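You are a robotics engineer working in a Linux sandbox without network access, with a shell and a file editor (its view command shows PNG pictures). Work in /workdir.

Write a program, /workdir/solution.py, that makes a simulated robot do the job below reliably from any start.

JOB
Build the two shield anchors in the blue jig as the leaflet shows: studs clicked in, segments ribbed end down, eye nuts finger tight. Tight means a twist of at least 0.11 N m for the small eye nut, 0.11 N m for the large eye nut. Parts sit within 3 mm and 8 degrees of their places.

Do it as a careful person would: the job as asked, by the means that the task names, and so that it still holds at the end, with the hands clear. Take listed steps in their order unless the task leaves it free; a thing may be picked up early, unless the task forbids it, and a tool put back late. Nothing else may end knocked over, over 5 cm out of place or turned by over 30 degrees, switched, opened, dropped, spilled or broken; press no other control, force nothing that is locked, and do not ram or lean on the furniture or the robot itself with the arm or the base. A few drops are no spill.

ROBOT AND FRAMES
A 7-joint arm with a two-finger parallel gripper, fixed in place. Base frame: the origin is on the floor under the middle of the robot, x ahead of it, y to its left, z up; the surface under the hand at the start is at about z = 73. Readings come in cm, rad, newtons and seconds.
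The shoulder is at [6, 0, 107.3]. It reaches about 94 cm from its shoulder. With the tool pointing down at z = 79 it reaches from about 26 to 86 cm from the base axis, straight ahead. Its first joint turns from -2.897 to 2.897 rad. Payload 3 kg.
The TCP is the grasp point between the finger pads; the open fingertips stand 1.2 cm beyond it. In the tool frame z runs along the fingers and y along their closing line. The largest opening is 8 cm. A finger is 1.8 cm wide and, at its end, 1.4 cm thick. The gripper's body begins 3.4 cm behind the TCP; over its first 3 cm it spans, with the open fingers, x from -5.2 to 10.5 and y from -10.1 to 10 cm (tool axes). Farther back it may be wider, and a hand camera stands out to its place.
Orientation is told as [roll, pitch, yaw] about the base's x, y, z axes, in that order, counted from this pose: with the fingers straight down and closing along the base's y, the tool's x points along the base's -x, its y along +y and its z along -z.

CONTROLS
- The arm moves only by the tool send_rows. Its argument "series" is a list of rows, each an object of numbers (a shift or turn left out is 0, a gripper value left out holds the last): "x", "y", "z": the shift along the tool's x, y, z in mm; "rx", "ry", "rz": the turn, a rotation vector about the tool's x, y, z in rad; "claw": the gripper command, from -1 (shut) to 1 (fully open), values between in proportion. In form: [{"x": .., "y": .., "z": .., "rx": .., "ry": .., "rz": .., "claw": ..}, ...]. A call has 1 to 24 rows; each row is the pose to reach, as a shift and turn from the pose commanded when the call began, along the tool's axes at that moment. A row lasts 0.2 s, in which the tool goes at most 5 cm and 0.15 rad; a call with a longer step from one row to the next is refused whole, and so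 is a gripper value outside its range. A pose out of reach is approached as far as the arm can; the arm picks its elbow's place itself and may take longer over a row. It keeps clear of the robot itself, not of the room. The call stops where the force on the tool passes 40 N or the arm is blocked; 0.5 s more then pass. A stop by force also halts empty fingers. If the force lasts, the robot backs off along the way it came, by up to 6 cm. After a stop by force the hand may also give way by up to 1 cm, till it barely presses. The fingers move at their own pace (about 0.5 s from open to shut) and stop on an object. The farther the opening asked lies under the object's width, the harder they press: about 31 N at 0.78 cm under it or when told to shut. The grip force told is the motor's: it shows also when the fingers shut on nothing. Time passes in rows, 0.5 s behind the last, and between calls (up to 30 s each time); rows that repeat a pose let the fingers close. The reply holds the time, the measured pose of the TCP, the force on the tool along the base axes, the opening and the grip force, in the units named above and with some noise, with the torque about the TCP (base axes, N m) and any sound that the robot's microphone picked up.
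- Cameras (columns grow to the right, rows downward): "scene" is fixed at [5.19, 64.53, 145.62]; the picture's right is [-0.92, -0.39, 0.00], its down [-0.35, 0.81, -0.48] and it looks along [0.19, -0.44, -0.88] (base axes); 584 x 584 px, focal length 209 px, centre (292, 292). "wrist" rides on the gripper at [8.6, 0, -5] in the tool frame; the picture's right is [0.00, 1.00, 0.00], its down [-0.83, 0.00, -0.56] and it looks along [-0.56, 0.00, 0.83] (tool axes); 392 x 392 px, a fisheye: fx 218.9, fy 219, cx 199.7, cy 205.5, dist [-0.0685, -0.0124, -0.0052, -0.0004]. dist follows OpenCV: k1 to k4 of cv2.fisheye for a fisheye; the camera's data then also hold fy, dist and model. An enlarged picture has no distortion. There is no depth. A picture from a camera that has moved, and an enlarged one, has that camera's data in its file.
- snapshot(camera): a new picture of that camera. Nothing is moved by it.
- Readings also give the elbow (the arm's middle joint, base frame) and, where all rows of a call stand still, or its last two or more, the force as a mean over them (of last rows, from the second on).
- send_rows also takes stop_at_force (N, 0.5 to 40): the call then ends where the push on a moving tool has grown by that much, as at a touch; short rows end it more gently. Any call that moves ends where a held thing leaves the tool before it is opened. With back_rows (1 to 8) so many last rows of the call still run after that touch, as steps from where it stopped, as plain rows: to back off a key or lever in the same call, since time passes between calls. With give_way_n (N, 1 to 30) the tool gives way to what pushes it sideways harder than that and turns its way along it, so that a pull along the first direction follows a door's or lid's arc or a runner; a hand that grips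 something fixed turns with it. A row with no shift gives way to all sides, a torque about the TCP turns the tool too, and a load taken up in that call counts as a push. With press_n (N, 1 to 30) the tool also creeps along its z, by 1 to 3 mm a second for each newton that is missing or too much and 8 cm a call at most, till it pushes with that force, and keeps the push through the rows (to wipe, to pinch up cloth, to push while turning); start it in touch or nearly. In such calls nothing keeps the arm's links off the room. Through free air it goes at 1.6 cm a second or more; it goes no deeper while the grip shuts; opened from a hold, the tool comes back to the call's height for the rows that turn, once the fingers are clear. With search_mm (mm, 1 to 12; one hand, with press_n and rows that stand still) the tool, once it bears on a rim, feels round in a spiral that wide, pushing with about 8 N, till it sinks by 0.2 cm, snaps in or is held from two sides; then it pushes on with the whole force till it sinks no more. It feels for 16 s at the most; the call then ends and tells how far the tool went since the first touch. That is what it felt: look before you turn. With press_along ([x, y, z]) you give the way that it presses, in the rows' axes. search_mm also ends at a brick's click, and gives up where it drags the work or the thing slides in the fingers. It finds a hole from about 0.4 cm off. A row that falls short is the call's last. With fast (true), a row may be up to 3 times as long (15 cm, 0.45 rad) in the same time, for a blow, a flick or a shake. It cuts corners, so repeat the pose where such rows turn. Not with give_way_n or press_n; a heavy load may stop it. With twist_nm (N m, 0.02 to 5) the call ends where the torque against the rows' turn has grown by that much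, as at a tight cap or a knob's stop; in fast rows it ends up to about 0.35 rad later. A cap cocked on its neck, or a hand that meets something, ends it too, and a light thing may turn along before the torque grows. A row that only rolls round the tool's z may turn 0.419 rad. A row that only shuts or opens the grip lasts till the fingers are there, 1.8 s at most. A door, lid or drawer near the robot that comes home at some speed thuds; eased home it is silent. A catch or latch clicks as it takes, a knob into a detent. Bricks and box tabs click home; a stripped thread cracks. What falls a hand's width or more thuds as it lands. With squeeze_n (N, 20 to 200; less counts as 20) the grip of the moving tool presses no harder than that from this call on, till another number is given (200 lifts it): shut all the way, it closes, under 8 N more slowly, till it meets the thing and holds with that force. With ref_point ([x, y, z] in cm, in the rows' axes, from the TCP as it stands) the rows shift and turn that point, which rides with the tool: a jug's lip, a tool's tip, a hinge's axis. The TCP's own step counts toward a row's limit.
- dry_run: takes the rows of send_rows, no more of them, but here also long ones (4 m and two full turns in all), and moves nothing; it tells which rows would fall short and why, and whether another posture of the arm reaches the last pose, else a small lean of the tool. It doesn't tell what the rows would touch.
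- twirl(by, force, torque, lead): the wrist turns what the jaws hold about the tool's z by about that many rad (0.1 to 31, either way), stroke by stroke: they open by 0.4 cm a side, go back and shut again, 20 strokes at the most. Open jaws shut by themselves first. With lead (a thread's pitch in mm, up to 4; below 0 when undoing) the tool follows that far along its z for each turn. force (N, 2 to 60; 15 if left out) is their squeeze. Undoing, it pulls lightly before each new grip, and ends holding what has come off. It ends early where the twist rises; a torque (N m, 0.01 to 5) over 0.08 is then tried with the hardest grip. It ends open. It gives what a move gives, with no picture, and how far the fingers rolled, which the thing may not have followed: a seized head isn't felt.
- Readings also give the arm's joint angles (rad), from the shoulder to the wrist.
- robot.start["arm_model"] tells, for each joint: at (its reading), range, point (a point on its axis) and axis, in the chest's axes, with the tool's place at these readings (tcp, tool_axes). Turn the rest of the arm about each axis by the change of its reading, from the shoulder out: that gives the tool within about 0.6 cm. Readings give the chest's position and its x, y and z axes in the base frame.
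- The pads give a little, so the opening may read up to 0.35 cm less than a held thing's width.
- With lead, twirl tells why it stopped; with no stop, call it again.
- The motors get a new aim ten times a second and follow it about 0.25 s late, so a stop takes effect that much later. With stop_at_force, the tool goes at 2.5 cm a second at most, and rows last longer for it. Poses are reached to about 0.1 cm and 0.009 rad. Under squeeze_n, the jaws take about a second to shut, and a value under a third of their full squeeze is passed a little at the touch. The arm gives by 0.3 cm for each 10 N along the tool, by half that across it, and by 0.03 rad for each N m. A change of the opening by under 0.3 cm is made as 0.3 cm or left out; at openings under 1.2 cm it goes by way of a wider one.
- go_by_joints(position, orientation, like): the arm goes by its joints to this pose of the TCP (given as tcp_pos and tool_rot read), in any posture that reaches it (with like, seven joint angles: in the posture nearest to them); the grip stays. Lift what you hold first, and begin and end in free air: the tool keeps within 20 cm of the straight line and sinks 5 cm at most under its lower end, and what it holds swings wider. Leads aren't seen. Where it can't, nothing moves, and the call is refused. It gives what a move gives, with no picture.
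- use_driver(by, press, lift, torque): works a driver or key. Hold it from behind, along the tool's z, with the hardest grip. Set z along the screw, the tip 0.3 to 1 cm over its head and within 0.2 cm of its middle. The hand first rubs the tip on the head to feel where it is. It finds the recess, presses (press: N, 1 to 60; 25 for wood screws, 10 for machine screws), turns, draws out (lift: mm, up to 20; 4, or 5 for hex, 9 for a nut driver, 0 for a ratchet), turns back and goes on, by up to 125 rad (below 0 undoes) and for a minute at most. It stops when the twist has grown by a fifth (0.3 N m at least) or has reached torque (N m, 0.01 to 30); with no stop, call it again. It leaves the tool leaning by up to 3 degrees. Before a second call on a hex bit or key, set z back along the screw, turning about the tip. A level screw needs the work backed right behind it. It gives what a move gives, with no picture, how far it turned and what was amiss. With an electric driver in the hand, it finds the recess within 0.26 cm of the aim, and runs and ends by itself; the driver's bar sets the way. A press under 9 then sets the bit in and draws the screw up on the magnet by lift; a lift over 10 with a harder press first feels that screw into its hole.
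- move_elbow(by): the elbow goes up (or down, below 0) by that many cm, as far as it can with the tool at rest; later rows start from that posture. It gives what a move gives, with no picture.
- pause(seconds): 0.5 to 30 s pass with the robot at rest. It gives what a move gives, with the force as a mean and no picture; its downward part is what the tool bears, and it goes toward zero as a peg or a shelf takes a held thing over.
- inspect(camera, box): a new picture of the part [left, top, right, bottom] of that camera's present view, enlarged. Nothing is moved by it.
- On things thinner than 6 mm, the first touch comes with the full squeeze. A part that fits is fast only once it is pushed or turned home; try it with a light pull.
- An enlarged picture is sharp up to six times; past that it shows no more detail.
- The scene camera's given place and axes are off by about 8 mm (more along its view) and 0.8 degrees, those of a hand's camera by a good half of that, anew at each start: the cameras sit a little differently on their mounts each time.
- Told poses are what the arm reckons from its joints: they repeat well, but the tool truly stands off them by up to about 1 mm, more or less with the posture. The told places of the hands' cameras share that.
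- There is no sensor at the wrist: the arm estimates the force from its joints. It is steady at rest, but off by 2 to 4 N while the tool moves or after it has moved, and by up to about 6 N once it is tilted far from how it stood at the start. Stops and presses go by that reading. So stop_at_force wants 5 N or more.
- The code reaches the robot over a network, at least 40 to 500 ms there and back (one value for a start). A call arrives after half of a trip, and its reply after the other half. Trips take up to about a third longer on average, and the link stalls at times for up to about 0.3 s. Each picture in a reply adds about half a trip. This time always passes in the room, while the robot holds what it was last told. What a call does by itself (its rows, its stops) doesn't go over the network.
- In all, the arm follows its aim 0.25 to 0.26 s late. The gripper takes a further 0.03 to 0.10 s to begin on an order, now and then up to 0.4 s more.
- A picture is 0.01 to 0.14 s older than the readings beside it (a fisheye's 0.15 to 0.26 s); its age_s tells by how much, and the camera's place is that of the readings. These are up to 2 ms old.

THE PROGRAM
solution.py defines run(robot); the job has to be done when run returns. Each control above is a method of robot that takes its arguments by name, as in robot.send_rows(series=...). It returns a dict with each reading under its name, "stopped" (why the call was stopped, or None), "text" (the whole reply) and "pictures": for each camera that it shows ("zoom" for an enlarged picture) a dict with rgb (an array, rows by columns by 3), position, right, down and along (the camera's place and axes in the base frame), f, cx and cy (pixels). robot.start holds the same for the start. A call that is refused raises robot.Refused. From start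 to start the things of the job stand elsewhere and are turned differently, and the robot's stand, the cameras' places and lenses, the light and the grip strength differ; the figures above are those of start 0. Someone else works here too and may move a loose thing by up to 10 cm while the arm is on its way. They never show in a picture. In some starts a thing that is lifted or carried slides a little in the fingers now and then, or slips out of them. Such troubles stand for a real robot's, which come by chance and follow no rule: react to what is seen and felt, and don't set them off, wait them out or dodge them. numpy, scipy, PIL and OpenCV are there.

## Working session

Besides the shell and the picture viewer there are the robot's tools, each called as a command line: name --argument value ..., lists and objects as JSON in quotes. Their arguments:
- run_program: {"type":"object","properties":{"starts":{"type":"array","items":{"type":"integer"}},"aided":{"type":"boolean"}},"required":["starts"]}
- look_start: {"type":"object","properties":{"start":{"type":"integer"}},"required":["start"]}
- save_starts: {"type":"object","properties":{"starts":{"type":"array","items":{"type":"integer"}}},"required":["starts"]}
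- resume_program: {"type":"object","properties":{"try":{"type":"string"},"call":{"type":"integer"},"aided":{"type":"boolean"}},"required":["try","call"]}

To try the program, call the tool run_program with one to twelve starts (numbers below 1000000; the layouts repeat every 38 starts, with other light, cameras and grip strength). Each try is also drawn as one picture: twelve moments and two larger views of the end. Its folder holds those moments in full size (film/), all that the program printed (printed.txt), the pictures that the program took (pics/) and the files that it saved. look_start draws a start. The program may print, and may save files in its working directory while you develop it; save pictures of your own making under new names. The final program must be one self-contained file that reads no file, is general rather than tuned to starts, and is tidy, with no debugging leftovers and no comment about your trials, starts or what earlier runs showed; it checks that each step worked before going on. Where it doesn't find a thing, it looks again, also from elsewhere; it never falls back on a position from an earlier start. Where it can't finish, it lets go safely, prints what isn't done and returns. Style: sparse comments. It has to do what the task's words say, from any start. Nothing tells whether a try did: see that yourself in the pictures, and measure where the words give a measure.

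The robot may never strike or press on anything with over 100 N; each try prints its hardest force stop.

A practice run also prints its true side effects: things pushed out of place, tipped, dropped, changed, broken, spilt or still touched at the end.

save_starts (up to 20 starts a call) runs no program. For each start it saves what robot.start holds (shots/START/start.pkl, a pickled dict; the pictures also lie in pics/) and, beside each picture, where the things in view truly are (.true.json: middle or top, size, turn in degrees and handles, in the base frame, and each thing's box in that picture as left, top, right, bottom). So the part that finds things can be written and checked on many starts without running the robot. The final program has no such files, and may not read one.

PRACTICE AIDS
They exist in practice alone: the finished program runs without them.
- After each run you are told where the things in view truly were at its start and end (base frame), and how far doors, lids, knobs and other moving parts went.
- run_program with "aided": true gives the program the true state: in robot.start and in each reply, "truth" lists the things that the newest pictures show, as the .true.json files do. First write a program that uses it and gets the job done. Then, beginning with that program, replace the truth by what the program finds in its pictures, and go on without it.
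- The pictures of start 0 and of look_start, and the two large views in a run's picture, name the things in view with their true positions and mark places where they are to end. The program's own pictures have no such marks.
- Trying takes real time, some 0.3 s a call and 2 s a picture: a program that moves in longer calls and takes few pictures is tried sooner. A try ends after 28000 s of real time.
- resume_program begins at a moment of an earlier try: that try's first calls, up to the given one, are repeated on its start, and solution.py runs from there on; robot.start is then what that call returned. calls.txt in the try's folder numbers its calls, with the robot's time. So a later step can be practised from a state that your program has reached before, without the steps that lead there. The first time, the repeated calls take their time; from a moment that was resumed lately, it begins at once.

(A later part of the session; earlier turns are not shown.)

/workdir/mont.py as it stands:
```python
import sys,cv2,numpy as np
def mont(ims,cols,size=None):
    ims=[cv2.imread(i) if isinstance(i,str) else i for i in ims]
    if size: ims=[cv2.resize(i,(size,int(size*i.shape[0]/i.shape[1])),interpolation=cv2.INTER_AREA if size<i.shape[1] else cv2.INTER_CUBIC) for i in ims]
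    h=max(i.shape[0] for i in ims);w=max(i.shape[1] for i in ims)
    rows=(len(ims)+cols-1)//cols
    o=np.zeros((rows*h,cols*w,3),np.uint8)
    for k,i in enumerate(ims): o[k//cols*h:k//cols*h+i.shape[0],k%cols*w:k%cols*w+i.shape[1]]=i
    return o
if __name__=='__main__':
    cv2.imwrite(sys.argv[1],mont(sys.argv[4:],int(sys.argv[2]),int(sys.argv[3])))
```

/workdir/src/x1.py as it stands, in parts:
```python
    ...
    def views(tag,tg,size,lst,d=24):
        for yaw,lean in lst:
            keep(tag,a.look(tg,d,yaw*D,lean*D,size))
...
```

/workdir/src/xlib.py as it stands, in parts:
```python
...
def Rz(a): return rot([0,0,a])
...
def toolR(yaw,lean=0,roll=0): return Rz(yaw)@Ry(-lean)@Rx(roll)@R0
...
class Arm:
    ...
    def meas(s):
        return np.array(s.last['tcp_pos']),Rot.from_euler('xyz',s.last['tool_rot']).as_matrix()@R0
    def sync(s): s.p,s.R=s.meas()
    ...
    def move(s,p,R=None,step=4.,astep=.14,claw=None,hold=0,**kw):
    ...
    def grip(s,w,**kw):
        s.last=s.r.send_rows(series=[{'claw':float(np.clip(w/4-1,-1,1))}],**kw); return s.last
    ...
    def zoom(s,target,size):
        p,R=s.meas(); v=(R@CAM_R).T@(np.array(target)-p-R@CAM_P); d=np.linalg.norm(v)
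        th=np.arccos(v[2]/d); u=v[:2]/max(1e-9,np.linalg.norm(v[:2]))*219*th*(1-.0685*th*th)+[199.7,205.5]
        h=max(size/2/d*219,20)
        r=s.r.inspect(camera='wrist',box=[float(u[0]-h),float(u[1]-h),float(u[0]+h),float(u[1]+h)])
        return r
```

View /workdir/tmp/b.png

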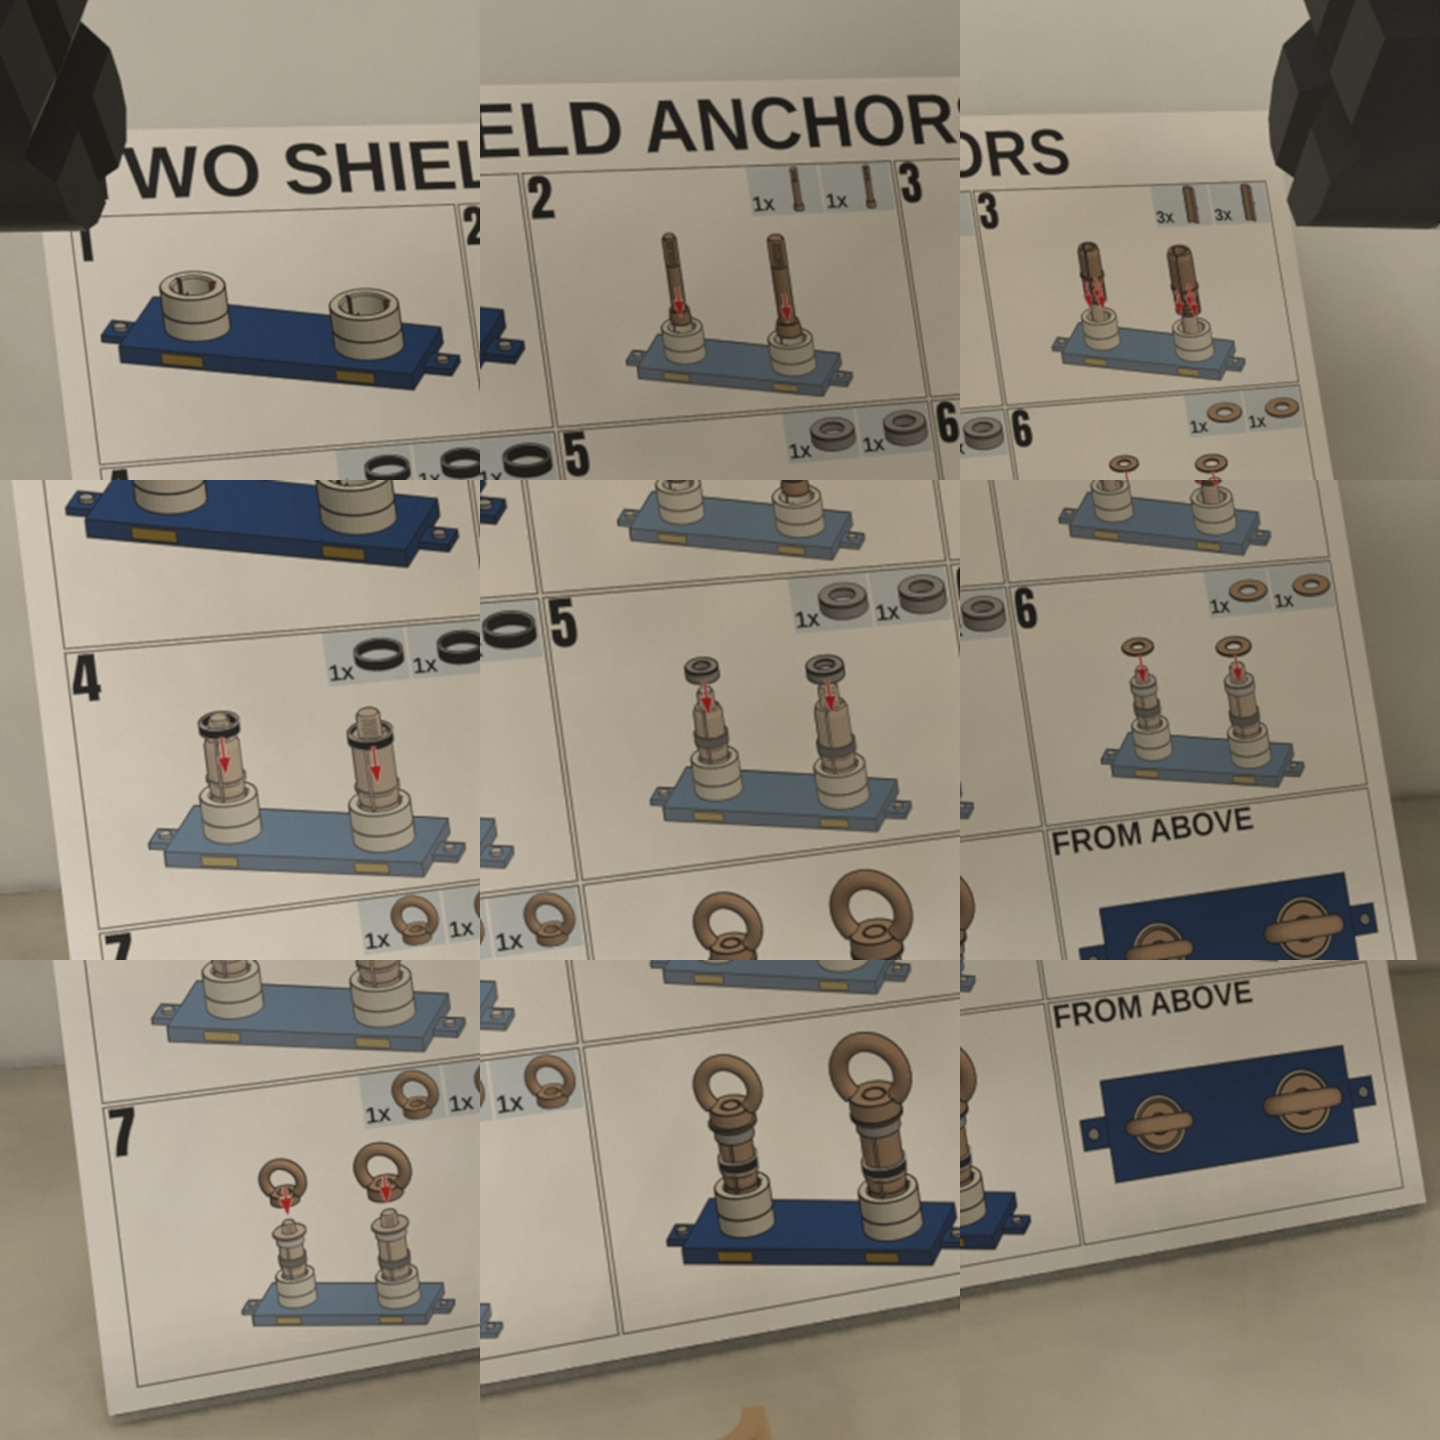

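View /workdir/tmp/a.png

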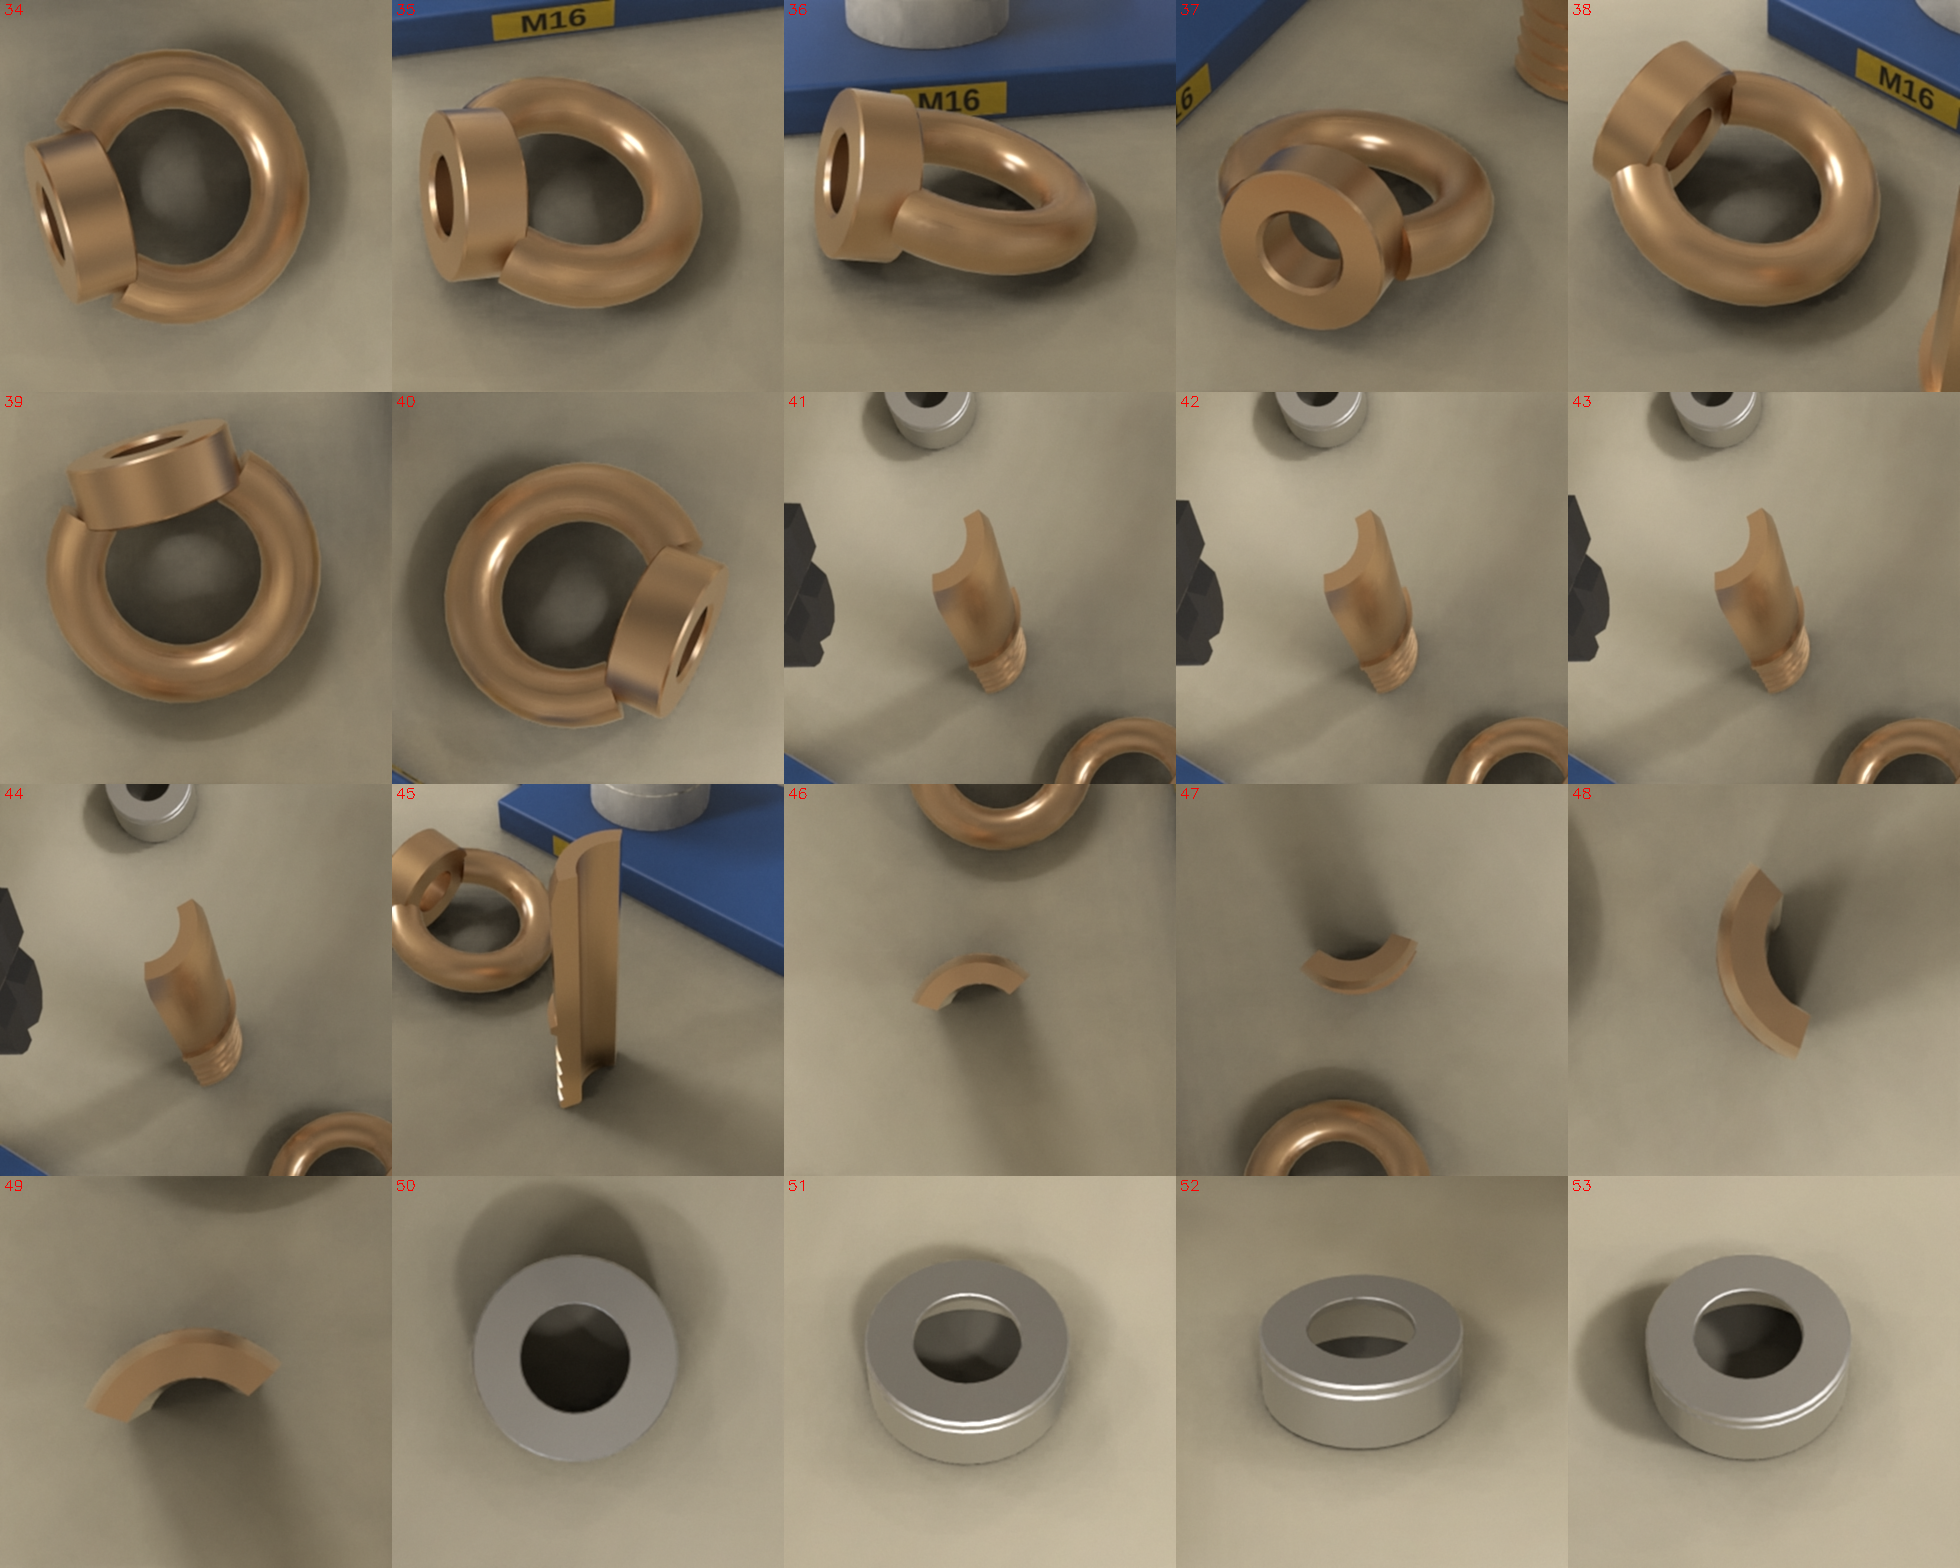

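```bash
cd /workdir; grep -E "out of reach|joint angles" runs/005_start0/printed.txt | cut -c1-200 | head -20; python3 - <<'E'
import pickle,cv2
from mont import mont
V=pickle.load(open('runs/005_start0/views.pkl','rb'))
print([(i,v['tag']) for i,v in enumerate(V) if i==0 or V[i-1]['tag']!=v['tag']])
def f(t,k): return [v for v in V if v['tag']==t][k]['rgb'][::-1,::-1,::-1]
cv2.imwrite('tmp/a.png',mont([f('fing',2),f('fing',3),f('fing',4),f('jig',1),f('bandL',0),f('bandL',2),f('washL',1),f('studL',1),f('boardL',1),f('studS',2),f('segS',2),f('segStop',0),f('boardS',0),f('boardS',1),f('nutL',2),f('washS',1)],4))
E
```

```text
joint angles: [-0.496, 1.686, 1.566, 2.241, -1.393, 1.107, -3.641]
out of reach, approached as far as the arm can: row 18 (row 18: joint 2, 7 at its end (1 is at the shoulder); short by 0.3 cm and 0.087 rad)
joint angles: [-0.492, 1.723, 1.578, 2.238, -1.412, 1.141, -3.646]
out of reach, approached as far as the arm can: row 1 (row 1: joint 2, 7 at its end (1 is at the shoulder); short by 0.7 cm and 0.14 rad)
joint angles: [-0.492, 1.723, 1.578, 2.238, -1.41, 1.141, -3.646]
out of reach, approached as far as the arm can: row 1 (row 1: joint 2, 7 at its end (1 is at the shoulder); short by 0.7 cm and 0.14 rad)
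joint angles: [-0.49, 1.714, 1.581, 2.243, -1.415, 1.143, -3.639]
out of reach, approached as far as the arm can: row 1 (row 1: joint 2, 7 at its end (1 is at the shoulder); short by 0.8 cm and 0.14 rad)
joint angles: [-0.487, 1.714, 1.581, 2.238, -1.41, 1.147, -3.649]
out of reach, approached as far as the arm can: row 1 (row 1: joint 2, 7 at its end (1 is at the shoulder); short by 0.5 cm and 0.122 rad)
joint angles: [-0.494, 1.724, 1.604, 2.026, -1.422, 1.14, -3.648]
out of reach, approached as far as the arm can: row 17 (row 17: joint 2, 7 at its end (1 is at the shoulder); short by 0.6 cm and 0.157 rad)
joint angles: [-0.494, 1.721, 1.604, 2.03, -1.422, 1.138, -3.643]
out of reach, approached as far as the arm can: row 1 (row 1: joint 2, 7 at its end (1 is at the shoulder); short by 0.4 cm and 0.14 rad)
joint angles: [-0.496, 1.721, 1.602, 2.033, -1.424, 1.136, -3.641]
out of reach, approached as far as the arm can: row 1 (row 1: joint 2, 7 at its end (1 is at the shoulder); short by 0.5 cm and 0.14 rad)
joint angles: [-0.494, 1.716, 1.602, 2.037, -1.426, 1.14, -3.646]
out of reach, approached as far as the arm can: row 1 (row 1: joint 2, 7 at its end (1 is at the shoulder); short by 0.8 cm and 0.14 rad)
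joint angles: [-0.492, 1.724, 1.609, 2.039, -1.433, 1.157, -3.646]
out of reach, approached as far as the arm can: row 1 (row 1: joint 2, 7 at its end (1 is at the shoulder); short by 1.0 cm and 0.122 rad)
[(0, 'leaf'), (9, 'fing'), (15, 'cupS'), (22, 'cupL'), (29, 'jig'), (34, 'nutS'), (41, 'segL'), (48, 'segLtop'), (50, 'ferS'), (54, 'ferL'), (58, 'nutL'), (63, 'bandL'), (68, 'washL'), (72, 'studL'), (76, 'boardL'), (80, 'washS'), (85, 'studS'), (90, 'segS'), (95, 'segStop'), (96, 'boardS')]
```

View /workdir/tmp/a.png

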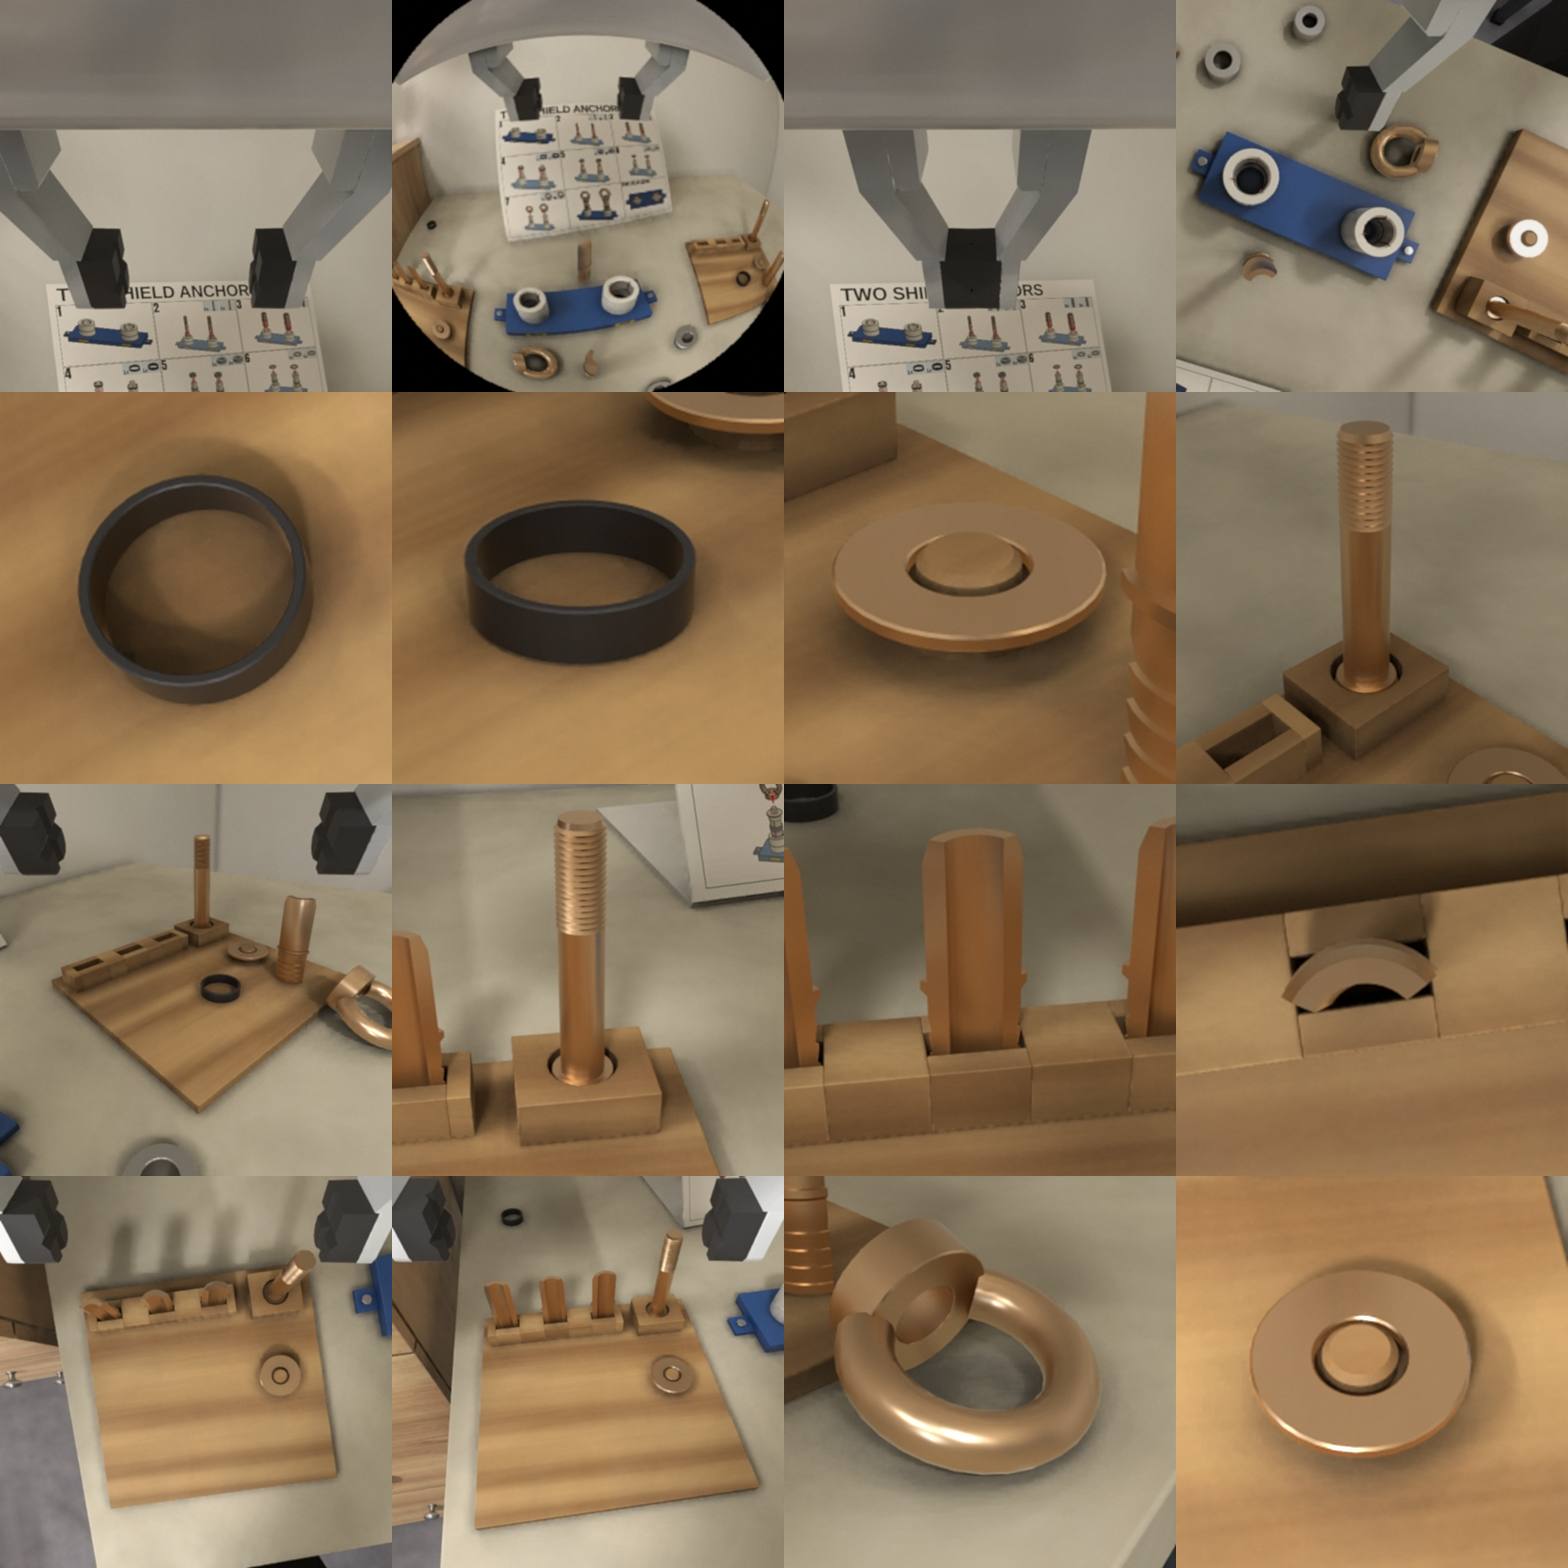

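```bash
cd /workdir; python3 - <<'E'
import pickle,numpy as np
from scipy.spatial.transform import Rotation as Rot
np.set_printoptions(precision=3,suppress=True,linewidth=200)
for s in range(0,38,4):
    d=pickle.load(open(f'shots/{s}/start.pkl','rb')); w=d['pictures']['wrist']
    R=Rot.from_euler('xyz',d['tool_rot']).as_matrix()@np.diag([-1,1,-1])
    print(s,R.T@(w['position']-d['tcp_pos']),R.T@w['along'],R.T@w['right'],w['f'],w['fy'],w['cx'],w['cy'],w['dist'],w['rgb'].shape,d['pictures']['scene']['rgb'].shape,np.array(d['arm_model']['tcp'])+d['chest position']-d['tcp_pos'])
E
pip list 2>/dev/null | head -40; which gcc
cat > src/x1.py <<'E'
def run(robot):
    a=Arm(robot); out=[]
    sc=robot.start['pictures']['scene']
    def keep(tag,r):
        p=dict(list(r['pictures'].values())[0]); p['tag']=tag; p['tcp']=a.meas(); p['q']=a.last['joint angles']; p['w']=a.last['gripper_width']; out.append(p)
    def sz(tg,size):
        v=np.array([sc['right'],sc['down'],sc['along']])@(np.array(tg)-sc['position']); u=v[:2]/v[2]*sc['f']+292; h=size/2/v[2]*sc['f']
        keep('hand',robot.inspect(camera='scene',box=[u[0]-h,u[1]-h,u[0]+h,u[1]+h]))
    P=np.array([33.,44,116])
    a.move(P,toolR(55*D,0))
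    for w in (8,5,2):
        a.grip(w)
        for sg in(-1,1): keep('fing',a.zoom(a.p+a.R@[0,sg*(w/2+.4),0],3))
    a.grip(8)
    v=sc['position']-P; v/=np.linalg.norm(v)
    z=np.array([0,0,-1.]); z-=v*(z@v); z/=np.linalg.norm(z)
    Rb=np.array([v,np.cross(z,v),z]).T
    for k in (90,180,90,0):
        r=a.move(P,Rb@Rz(k*D),hold=1); print(r['joint angles'],r['tcp_pos'],r['stopped']);a.sync()
        sz(P-z*10,34); sz(P-z*3,20); sz(P-z*1,10)
    pickle.dump(out,open('views.pkl','wb'))
E
cat src/xlib.py src/x1.py > solution.py
```

```text
0 [ 8.58  0.11 -5.03] [-0.563  0.001  0.827] [0.001 1.    0.   ] 218.9 219.0 199.7 205.5 [-0.069 -0.012 -0.005 -0.   ] (392, 392, 3) (584, 584, 3) [0.02 0.02 0.02]
4 [ 8.585  0.08  -5.042] [-0.563 -0.002  0.826] [-0.003  1.     0.   ] 218.9 219.0 199.7 205.5 [-0.069 -0.012 -0.005 -0.   ] (392, 392, 3) (584, 584, 3) [-0.01 -0.02 -0.01]
8 [ 8.36   0.101 -4.647] [-0.564 -0.001  0.826] [-0.001  1.     0.   ] 218.9 219.0 199.7 205.5 [-0.069 -0.012 -0.005 -0.   ] (392, 392, 3) (584, 584, 3) [0.01 0.01 0.02]
12 [ 8.61  0.1  -5.01] [-0.561 -0.001  0.828] [-0.     1.     0.001] 218.9 219.0 199.7 205.5 [-0.069 -0.012 -0.005 -0.   ] (392, 392, 3) (584, 584, 3) [-0.01  0.01  0.  ]
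16 [ 8.6    0.073 -5.06 ] [-0.562 -0.001  0.827] [0.001 1.    0.002] 218.9 219.0 199.7 205.5 [-0.069 -0.012 -0.005 -0.   ] (392, 392, 3) (584, 584, 3) [0.01 0.01 0.01]
20 [ 8.59   0.093 -5.033] [-0.563 -0.002  0.826] [0.    1.    0.002] 218.9 219.0 199.7 205.5 [-0.069 -0.012 -0.005 -0.   ] (392, 392, 3) (584, 584, 3) [ 0.   -0.02  0.02]
24 [ 8.6   0.1  -5.03] [-0.562  0.     0.827] [ 0.  1. -0.] 218.9 219.0 199.7 205.5 [-0.069 -0.012 -0.005 -0.   ] (392, 392, 3) (584, 584, 3) [0. 0. 0.]
28 [ 8.58   0.083 -5.   ] [-0.562  0.001  0.827] [ 0.     1.    -0.001] 218.9 219.0 199.7 205.5 [-0.069 -0.012 -0.005 -0.   ] (392, 392, 3) (584, 584, 3) [ 0.01  0.01 -0.01]
32 [ 8.62   0.099 -5.01 ] [-0.564  0.     0.826] [0. 1. 0.] 218.9 219.0 199.7 205.5 [-0.069 -0.012 -0.005 -0.   ] (392, 392, 3) (584, 584, 3) [ 0.02 -0.01 -0.01]
36 [ 8.57  0.1  -5.01] [-0.563 -0.002  0.827] [-0.001  1.     0.001] 218.9 219.0 199.7 205.5 [-0.069 -0.012 -0.005 -0.   ] (392, 392, 3) (584, 584, 3) [0.01 0.   0.  ]which: no gcc in (/usr/local/sbin:/usr/local/bin:/usr/sbin:/usr/bin:/sbin:/bin)
```

run_program --starts '[0]' --aided true

```text
start 0: the program ran to its end; ended at 27 s after 27 calls; force stops 0; side effects: none; picture: runs/006_start0/film.png
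truly, at the start (base frame, cm): small shield segment middle [-1.1, 51.7, 77.6], turned -2.0 degrees; small shield segment middle [3.9, 51.5, 77.6], turned -2.0 degrees; small shield segment middle [8.9, 51.3, 77.6], turned -2.0 degrees; small spring band middle [0.1, 75.1, 73.5], turned -161.0 degrees; small shield ferrule middle [44.0, 30.5, 73.6], turned 108.0 degrees; small shield washer middle [14.1, 43.0, 74.8], turned -2.0 degrees; large shield segment middle [36.1, 37.6, 77.3], turned 93.0 degrees; large shield segment middle [39.2, 56.2, 77.3], turned -148.0 degrees; large shield segment middle [73.7, 38.4, 78.2], turned 94.0 degrees; large spring band middle [68.6, 43.5, 74.4], turned -138.0 degrees; large shield ferrule middle [51.0, 38.1, 73.6], turned 33.0 degrees; large shield washer middle [76.8, 44.1, 74.8], turned -16.0 degrees; small cone stud middle [14.9, 51.0, 79.3], turned -2.0 degrees; small eye nut middle [29.7, 39.6, 74.2], turned 97.0 degrees; large cone stud middle [79.6, 51.6, 80.1], turned -16.0 degrees; large eye nut middle [71.2, 29.9, 74.7], turned -17.0 degrees
truly, at the end (base frame, cm): small shield segment middle [-1.1, 51.7, 77.6], turned -2.0 degrees; small shield segment middle [3.9, 51.5, 77.6], turned -2.0 degrees; small shield segment middle [8.9, 51.3, 77.6], turned -2.0 degrees; small spring band middle [0.1, 75.1, 73.5], turned -161.0 degrees; small shield ferrule middle [44.0, 30.5, 73.6], turned 108.0 degrees; small shield washer middle [14.1, 43.0, 74.8], turned -2.0 degrees; large shield segment middle [36.1, 37.6, 77.3], turned 93.0 degrees; large shield segment middle [39.2, 56.2, 77.3], turned -148.0 degrees; large shield segment middle [73.7, 38.4, 78.2], turned 94.0 degrees; large spring band middle [68.6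, 43.5, 74.4], turned -138.0 degrees; large shield ferrule middle [51.0, 38.1, 73.6], turned 33.0 degrees; large shield washer middle [76.8, 44.1, 74.8], turned -16.0 degrees; small cone stud middle [14.9, 51.0, 79.3], turned -2.0 degrees; small eye nut middle [29.7, 39.6, 74.2], turned 97.0 degrees; large cone stud middle [79.6, 51.6, 80.1], turned -16.0 degrees; large eye nut middle [71.2, 29.9, 74.7], turned -17.0 degrees
[1.367, -0.124, -0.559, 2.04, 0.656, 1.361, -3.457] [33.06, 44.01, 116.03] None
[1.255, -0.124, -0.45, 2.049, 0.667, 1.356, -1.89] [32.94, 44.03, 115.98] None
[1.377, -0.126, -0.567, 2.044, 0.651, 1.358, -3.452] [33.05, 43.97, 115.97] None
[2.789, -1.724, -1.03, 2.011, -0.965, 1.611, -3.644] [32.87, 44.05, 116.06] None
```

```bash
cd /workdir; python3 - <<'E'
import pickle,cv2,numpy as np,glob
from mont import mont
V=pickle.load(open(sorted(glob.glob('runs/*/views.pkl'))[-1],'rb'))
H=[v for v in V if v['tag']=='hand']
def rect(v,ax,lim,sc):
    p,R=v['tcp']; M=np.array([v['right'],v['down'],v['along']])
    a,b=np.meshgrid(np.arange(lim[0],lim[1],1/sc),np.arange(lim[2],lim[3],1/sc))
    X=(p+a[...,None]*R[:,ax]+b[...,None]*R[:,2]-v['position'])@M.T
    u=(X[...,:2]/X[...,2:]*v['f']+[v['cx'],v['cy']]).astype('f4')
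    im=cv2.remap(v['rgb'][...,::-1].copy(),u,None,cv2.INTER_CUBIC)
    for g in range(-30,30,2):
        x=int((g-lim[0])*sc);y=int((g-lim[2])*sc)
        o=im.copy();cv2.line(o,(x,0),(x,9999),(0,255,255));cv2.line(o,(0,y),(9999,y),(0,255,255));im=cv2.addWeighted(o,.3,im,.7,0)
        cv2.putText(im,str(g),(x,12),0,.4,(0,0,255));cv2.putText(im,str(g),(0,y),0,.4,(0,0,255))
    return im
cv2.imwrite('tmp/a.png',mont([rect(H[0],0,(-14,14,-24,4),20),rect(H[3],1,(-14,14,-24,4),20),rect(H[9],1,(-14,14,-24,4),20),rect(H[1],0,(-6,12,-14,4),31),rect(H[4],1,(-11,11,-18,4),25),rect(H[11],1,(-7,7,-10,4),40)],3))
cv2.imwrite('tmp/b.png',mont([(255*(v['rgb'][::-1,::-1,::-1]/255)**.5).astype('u1') for v in V[:6]],3))
E
```

```text
(no output)
```

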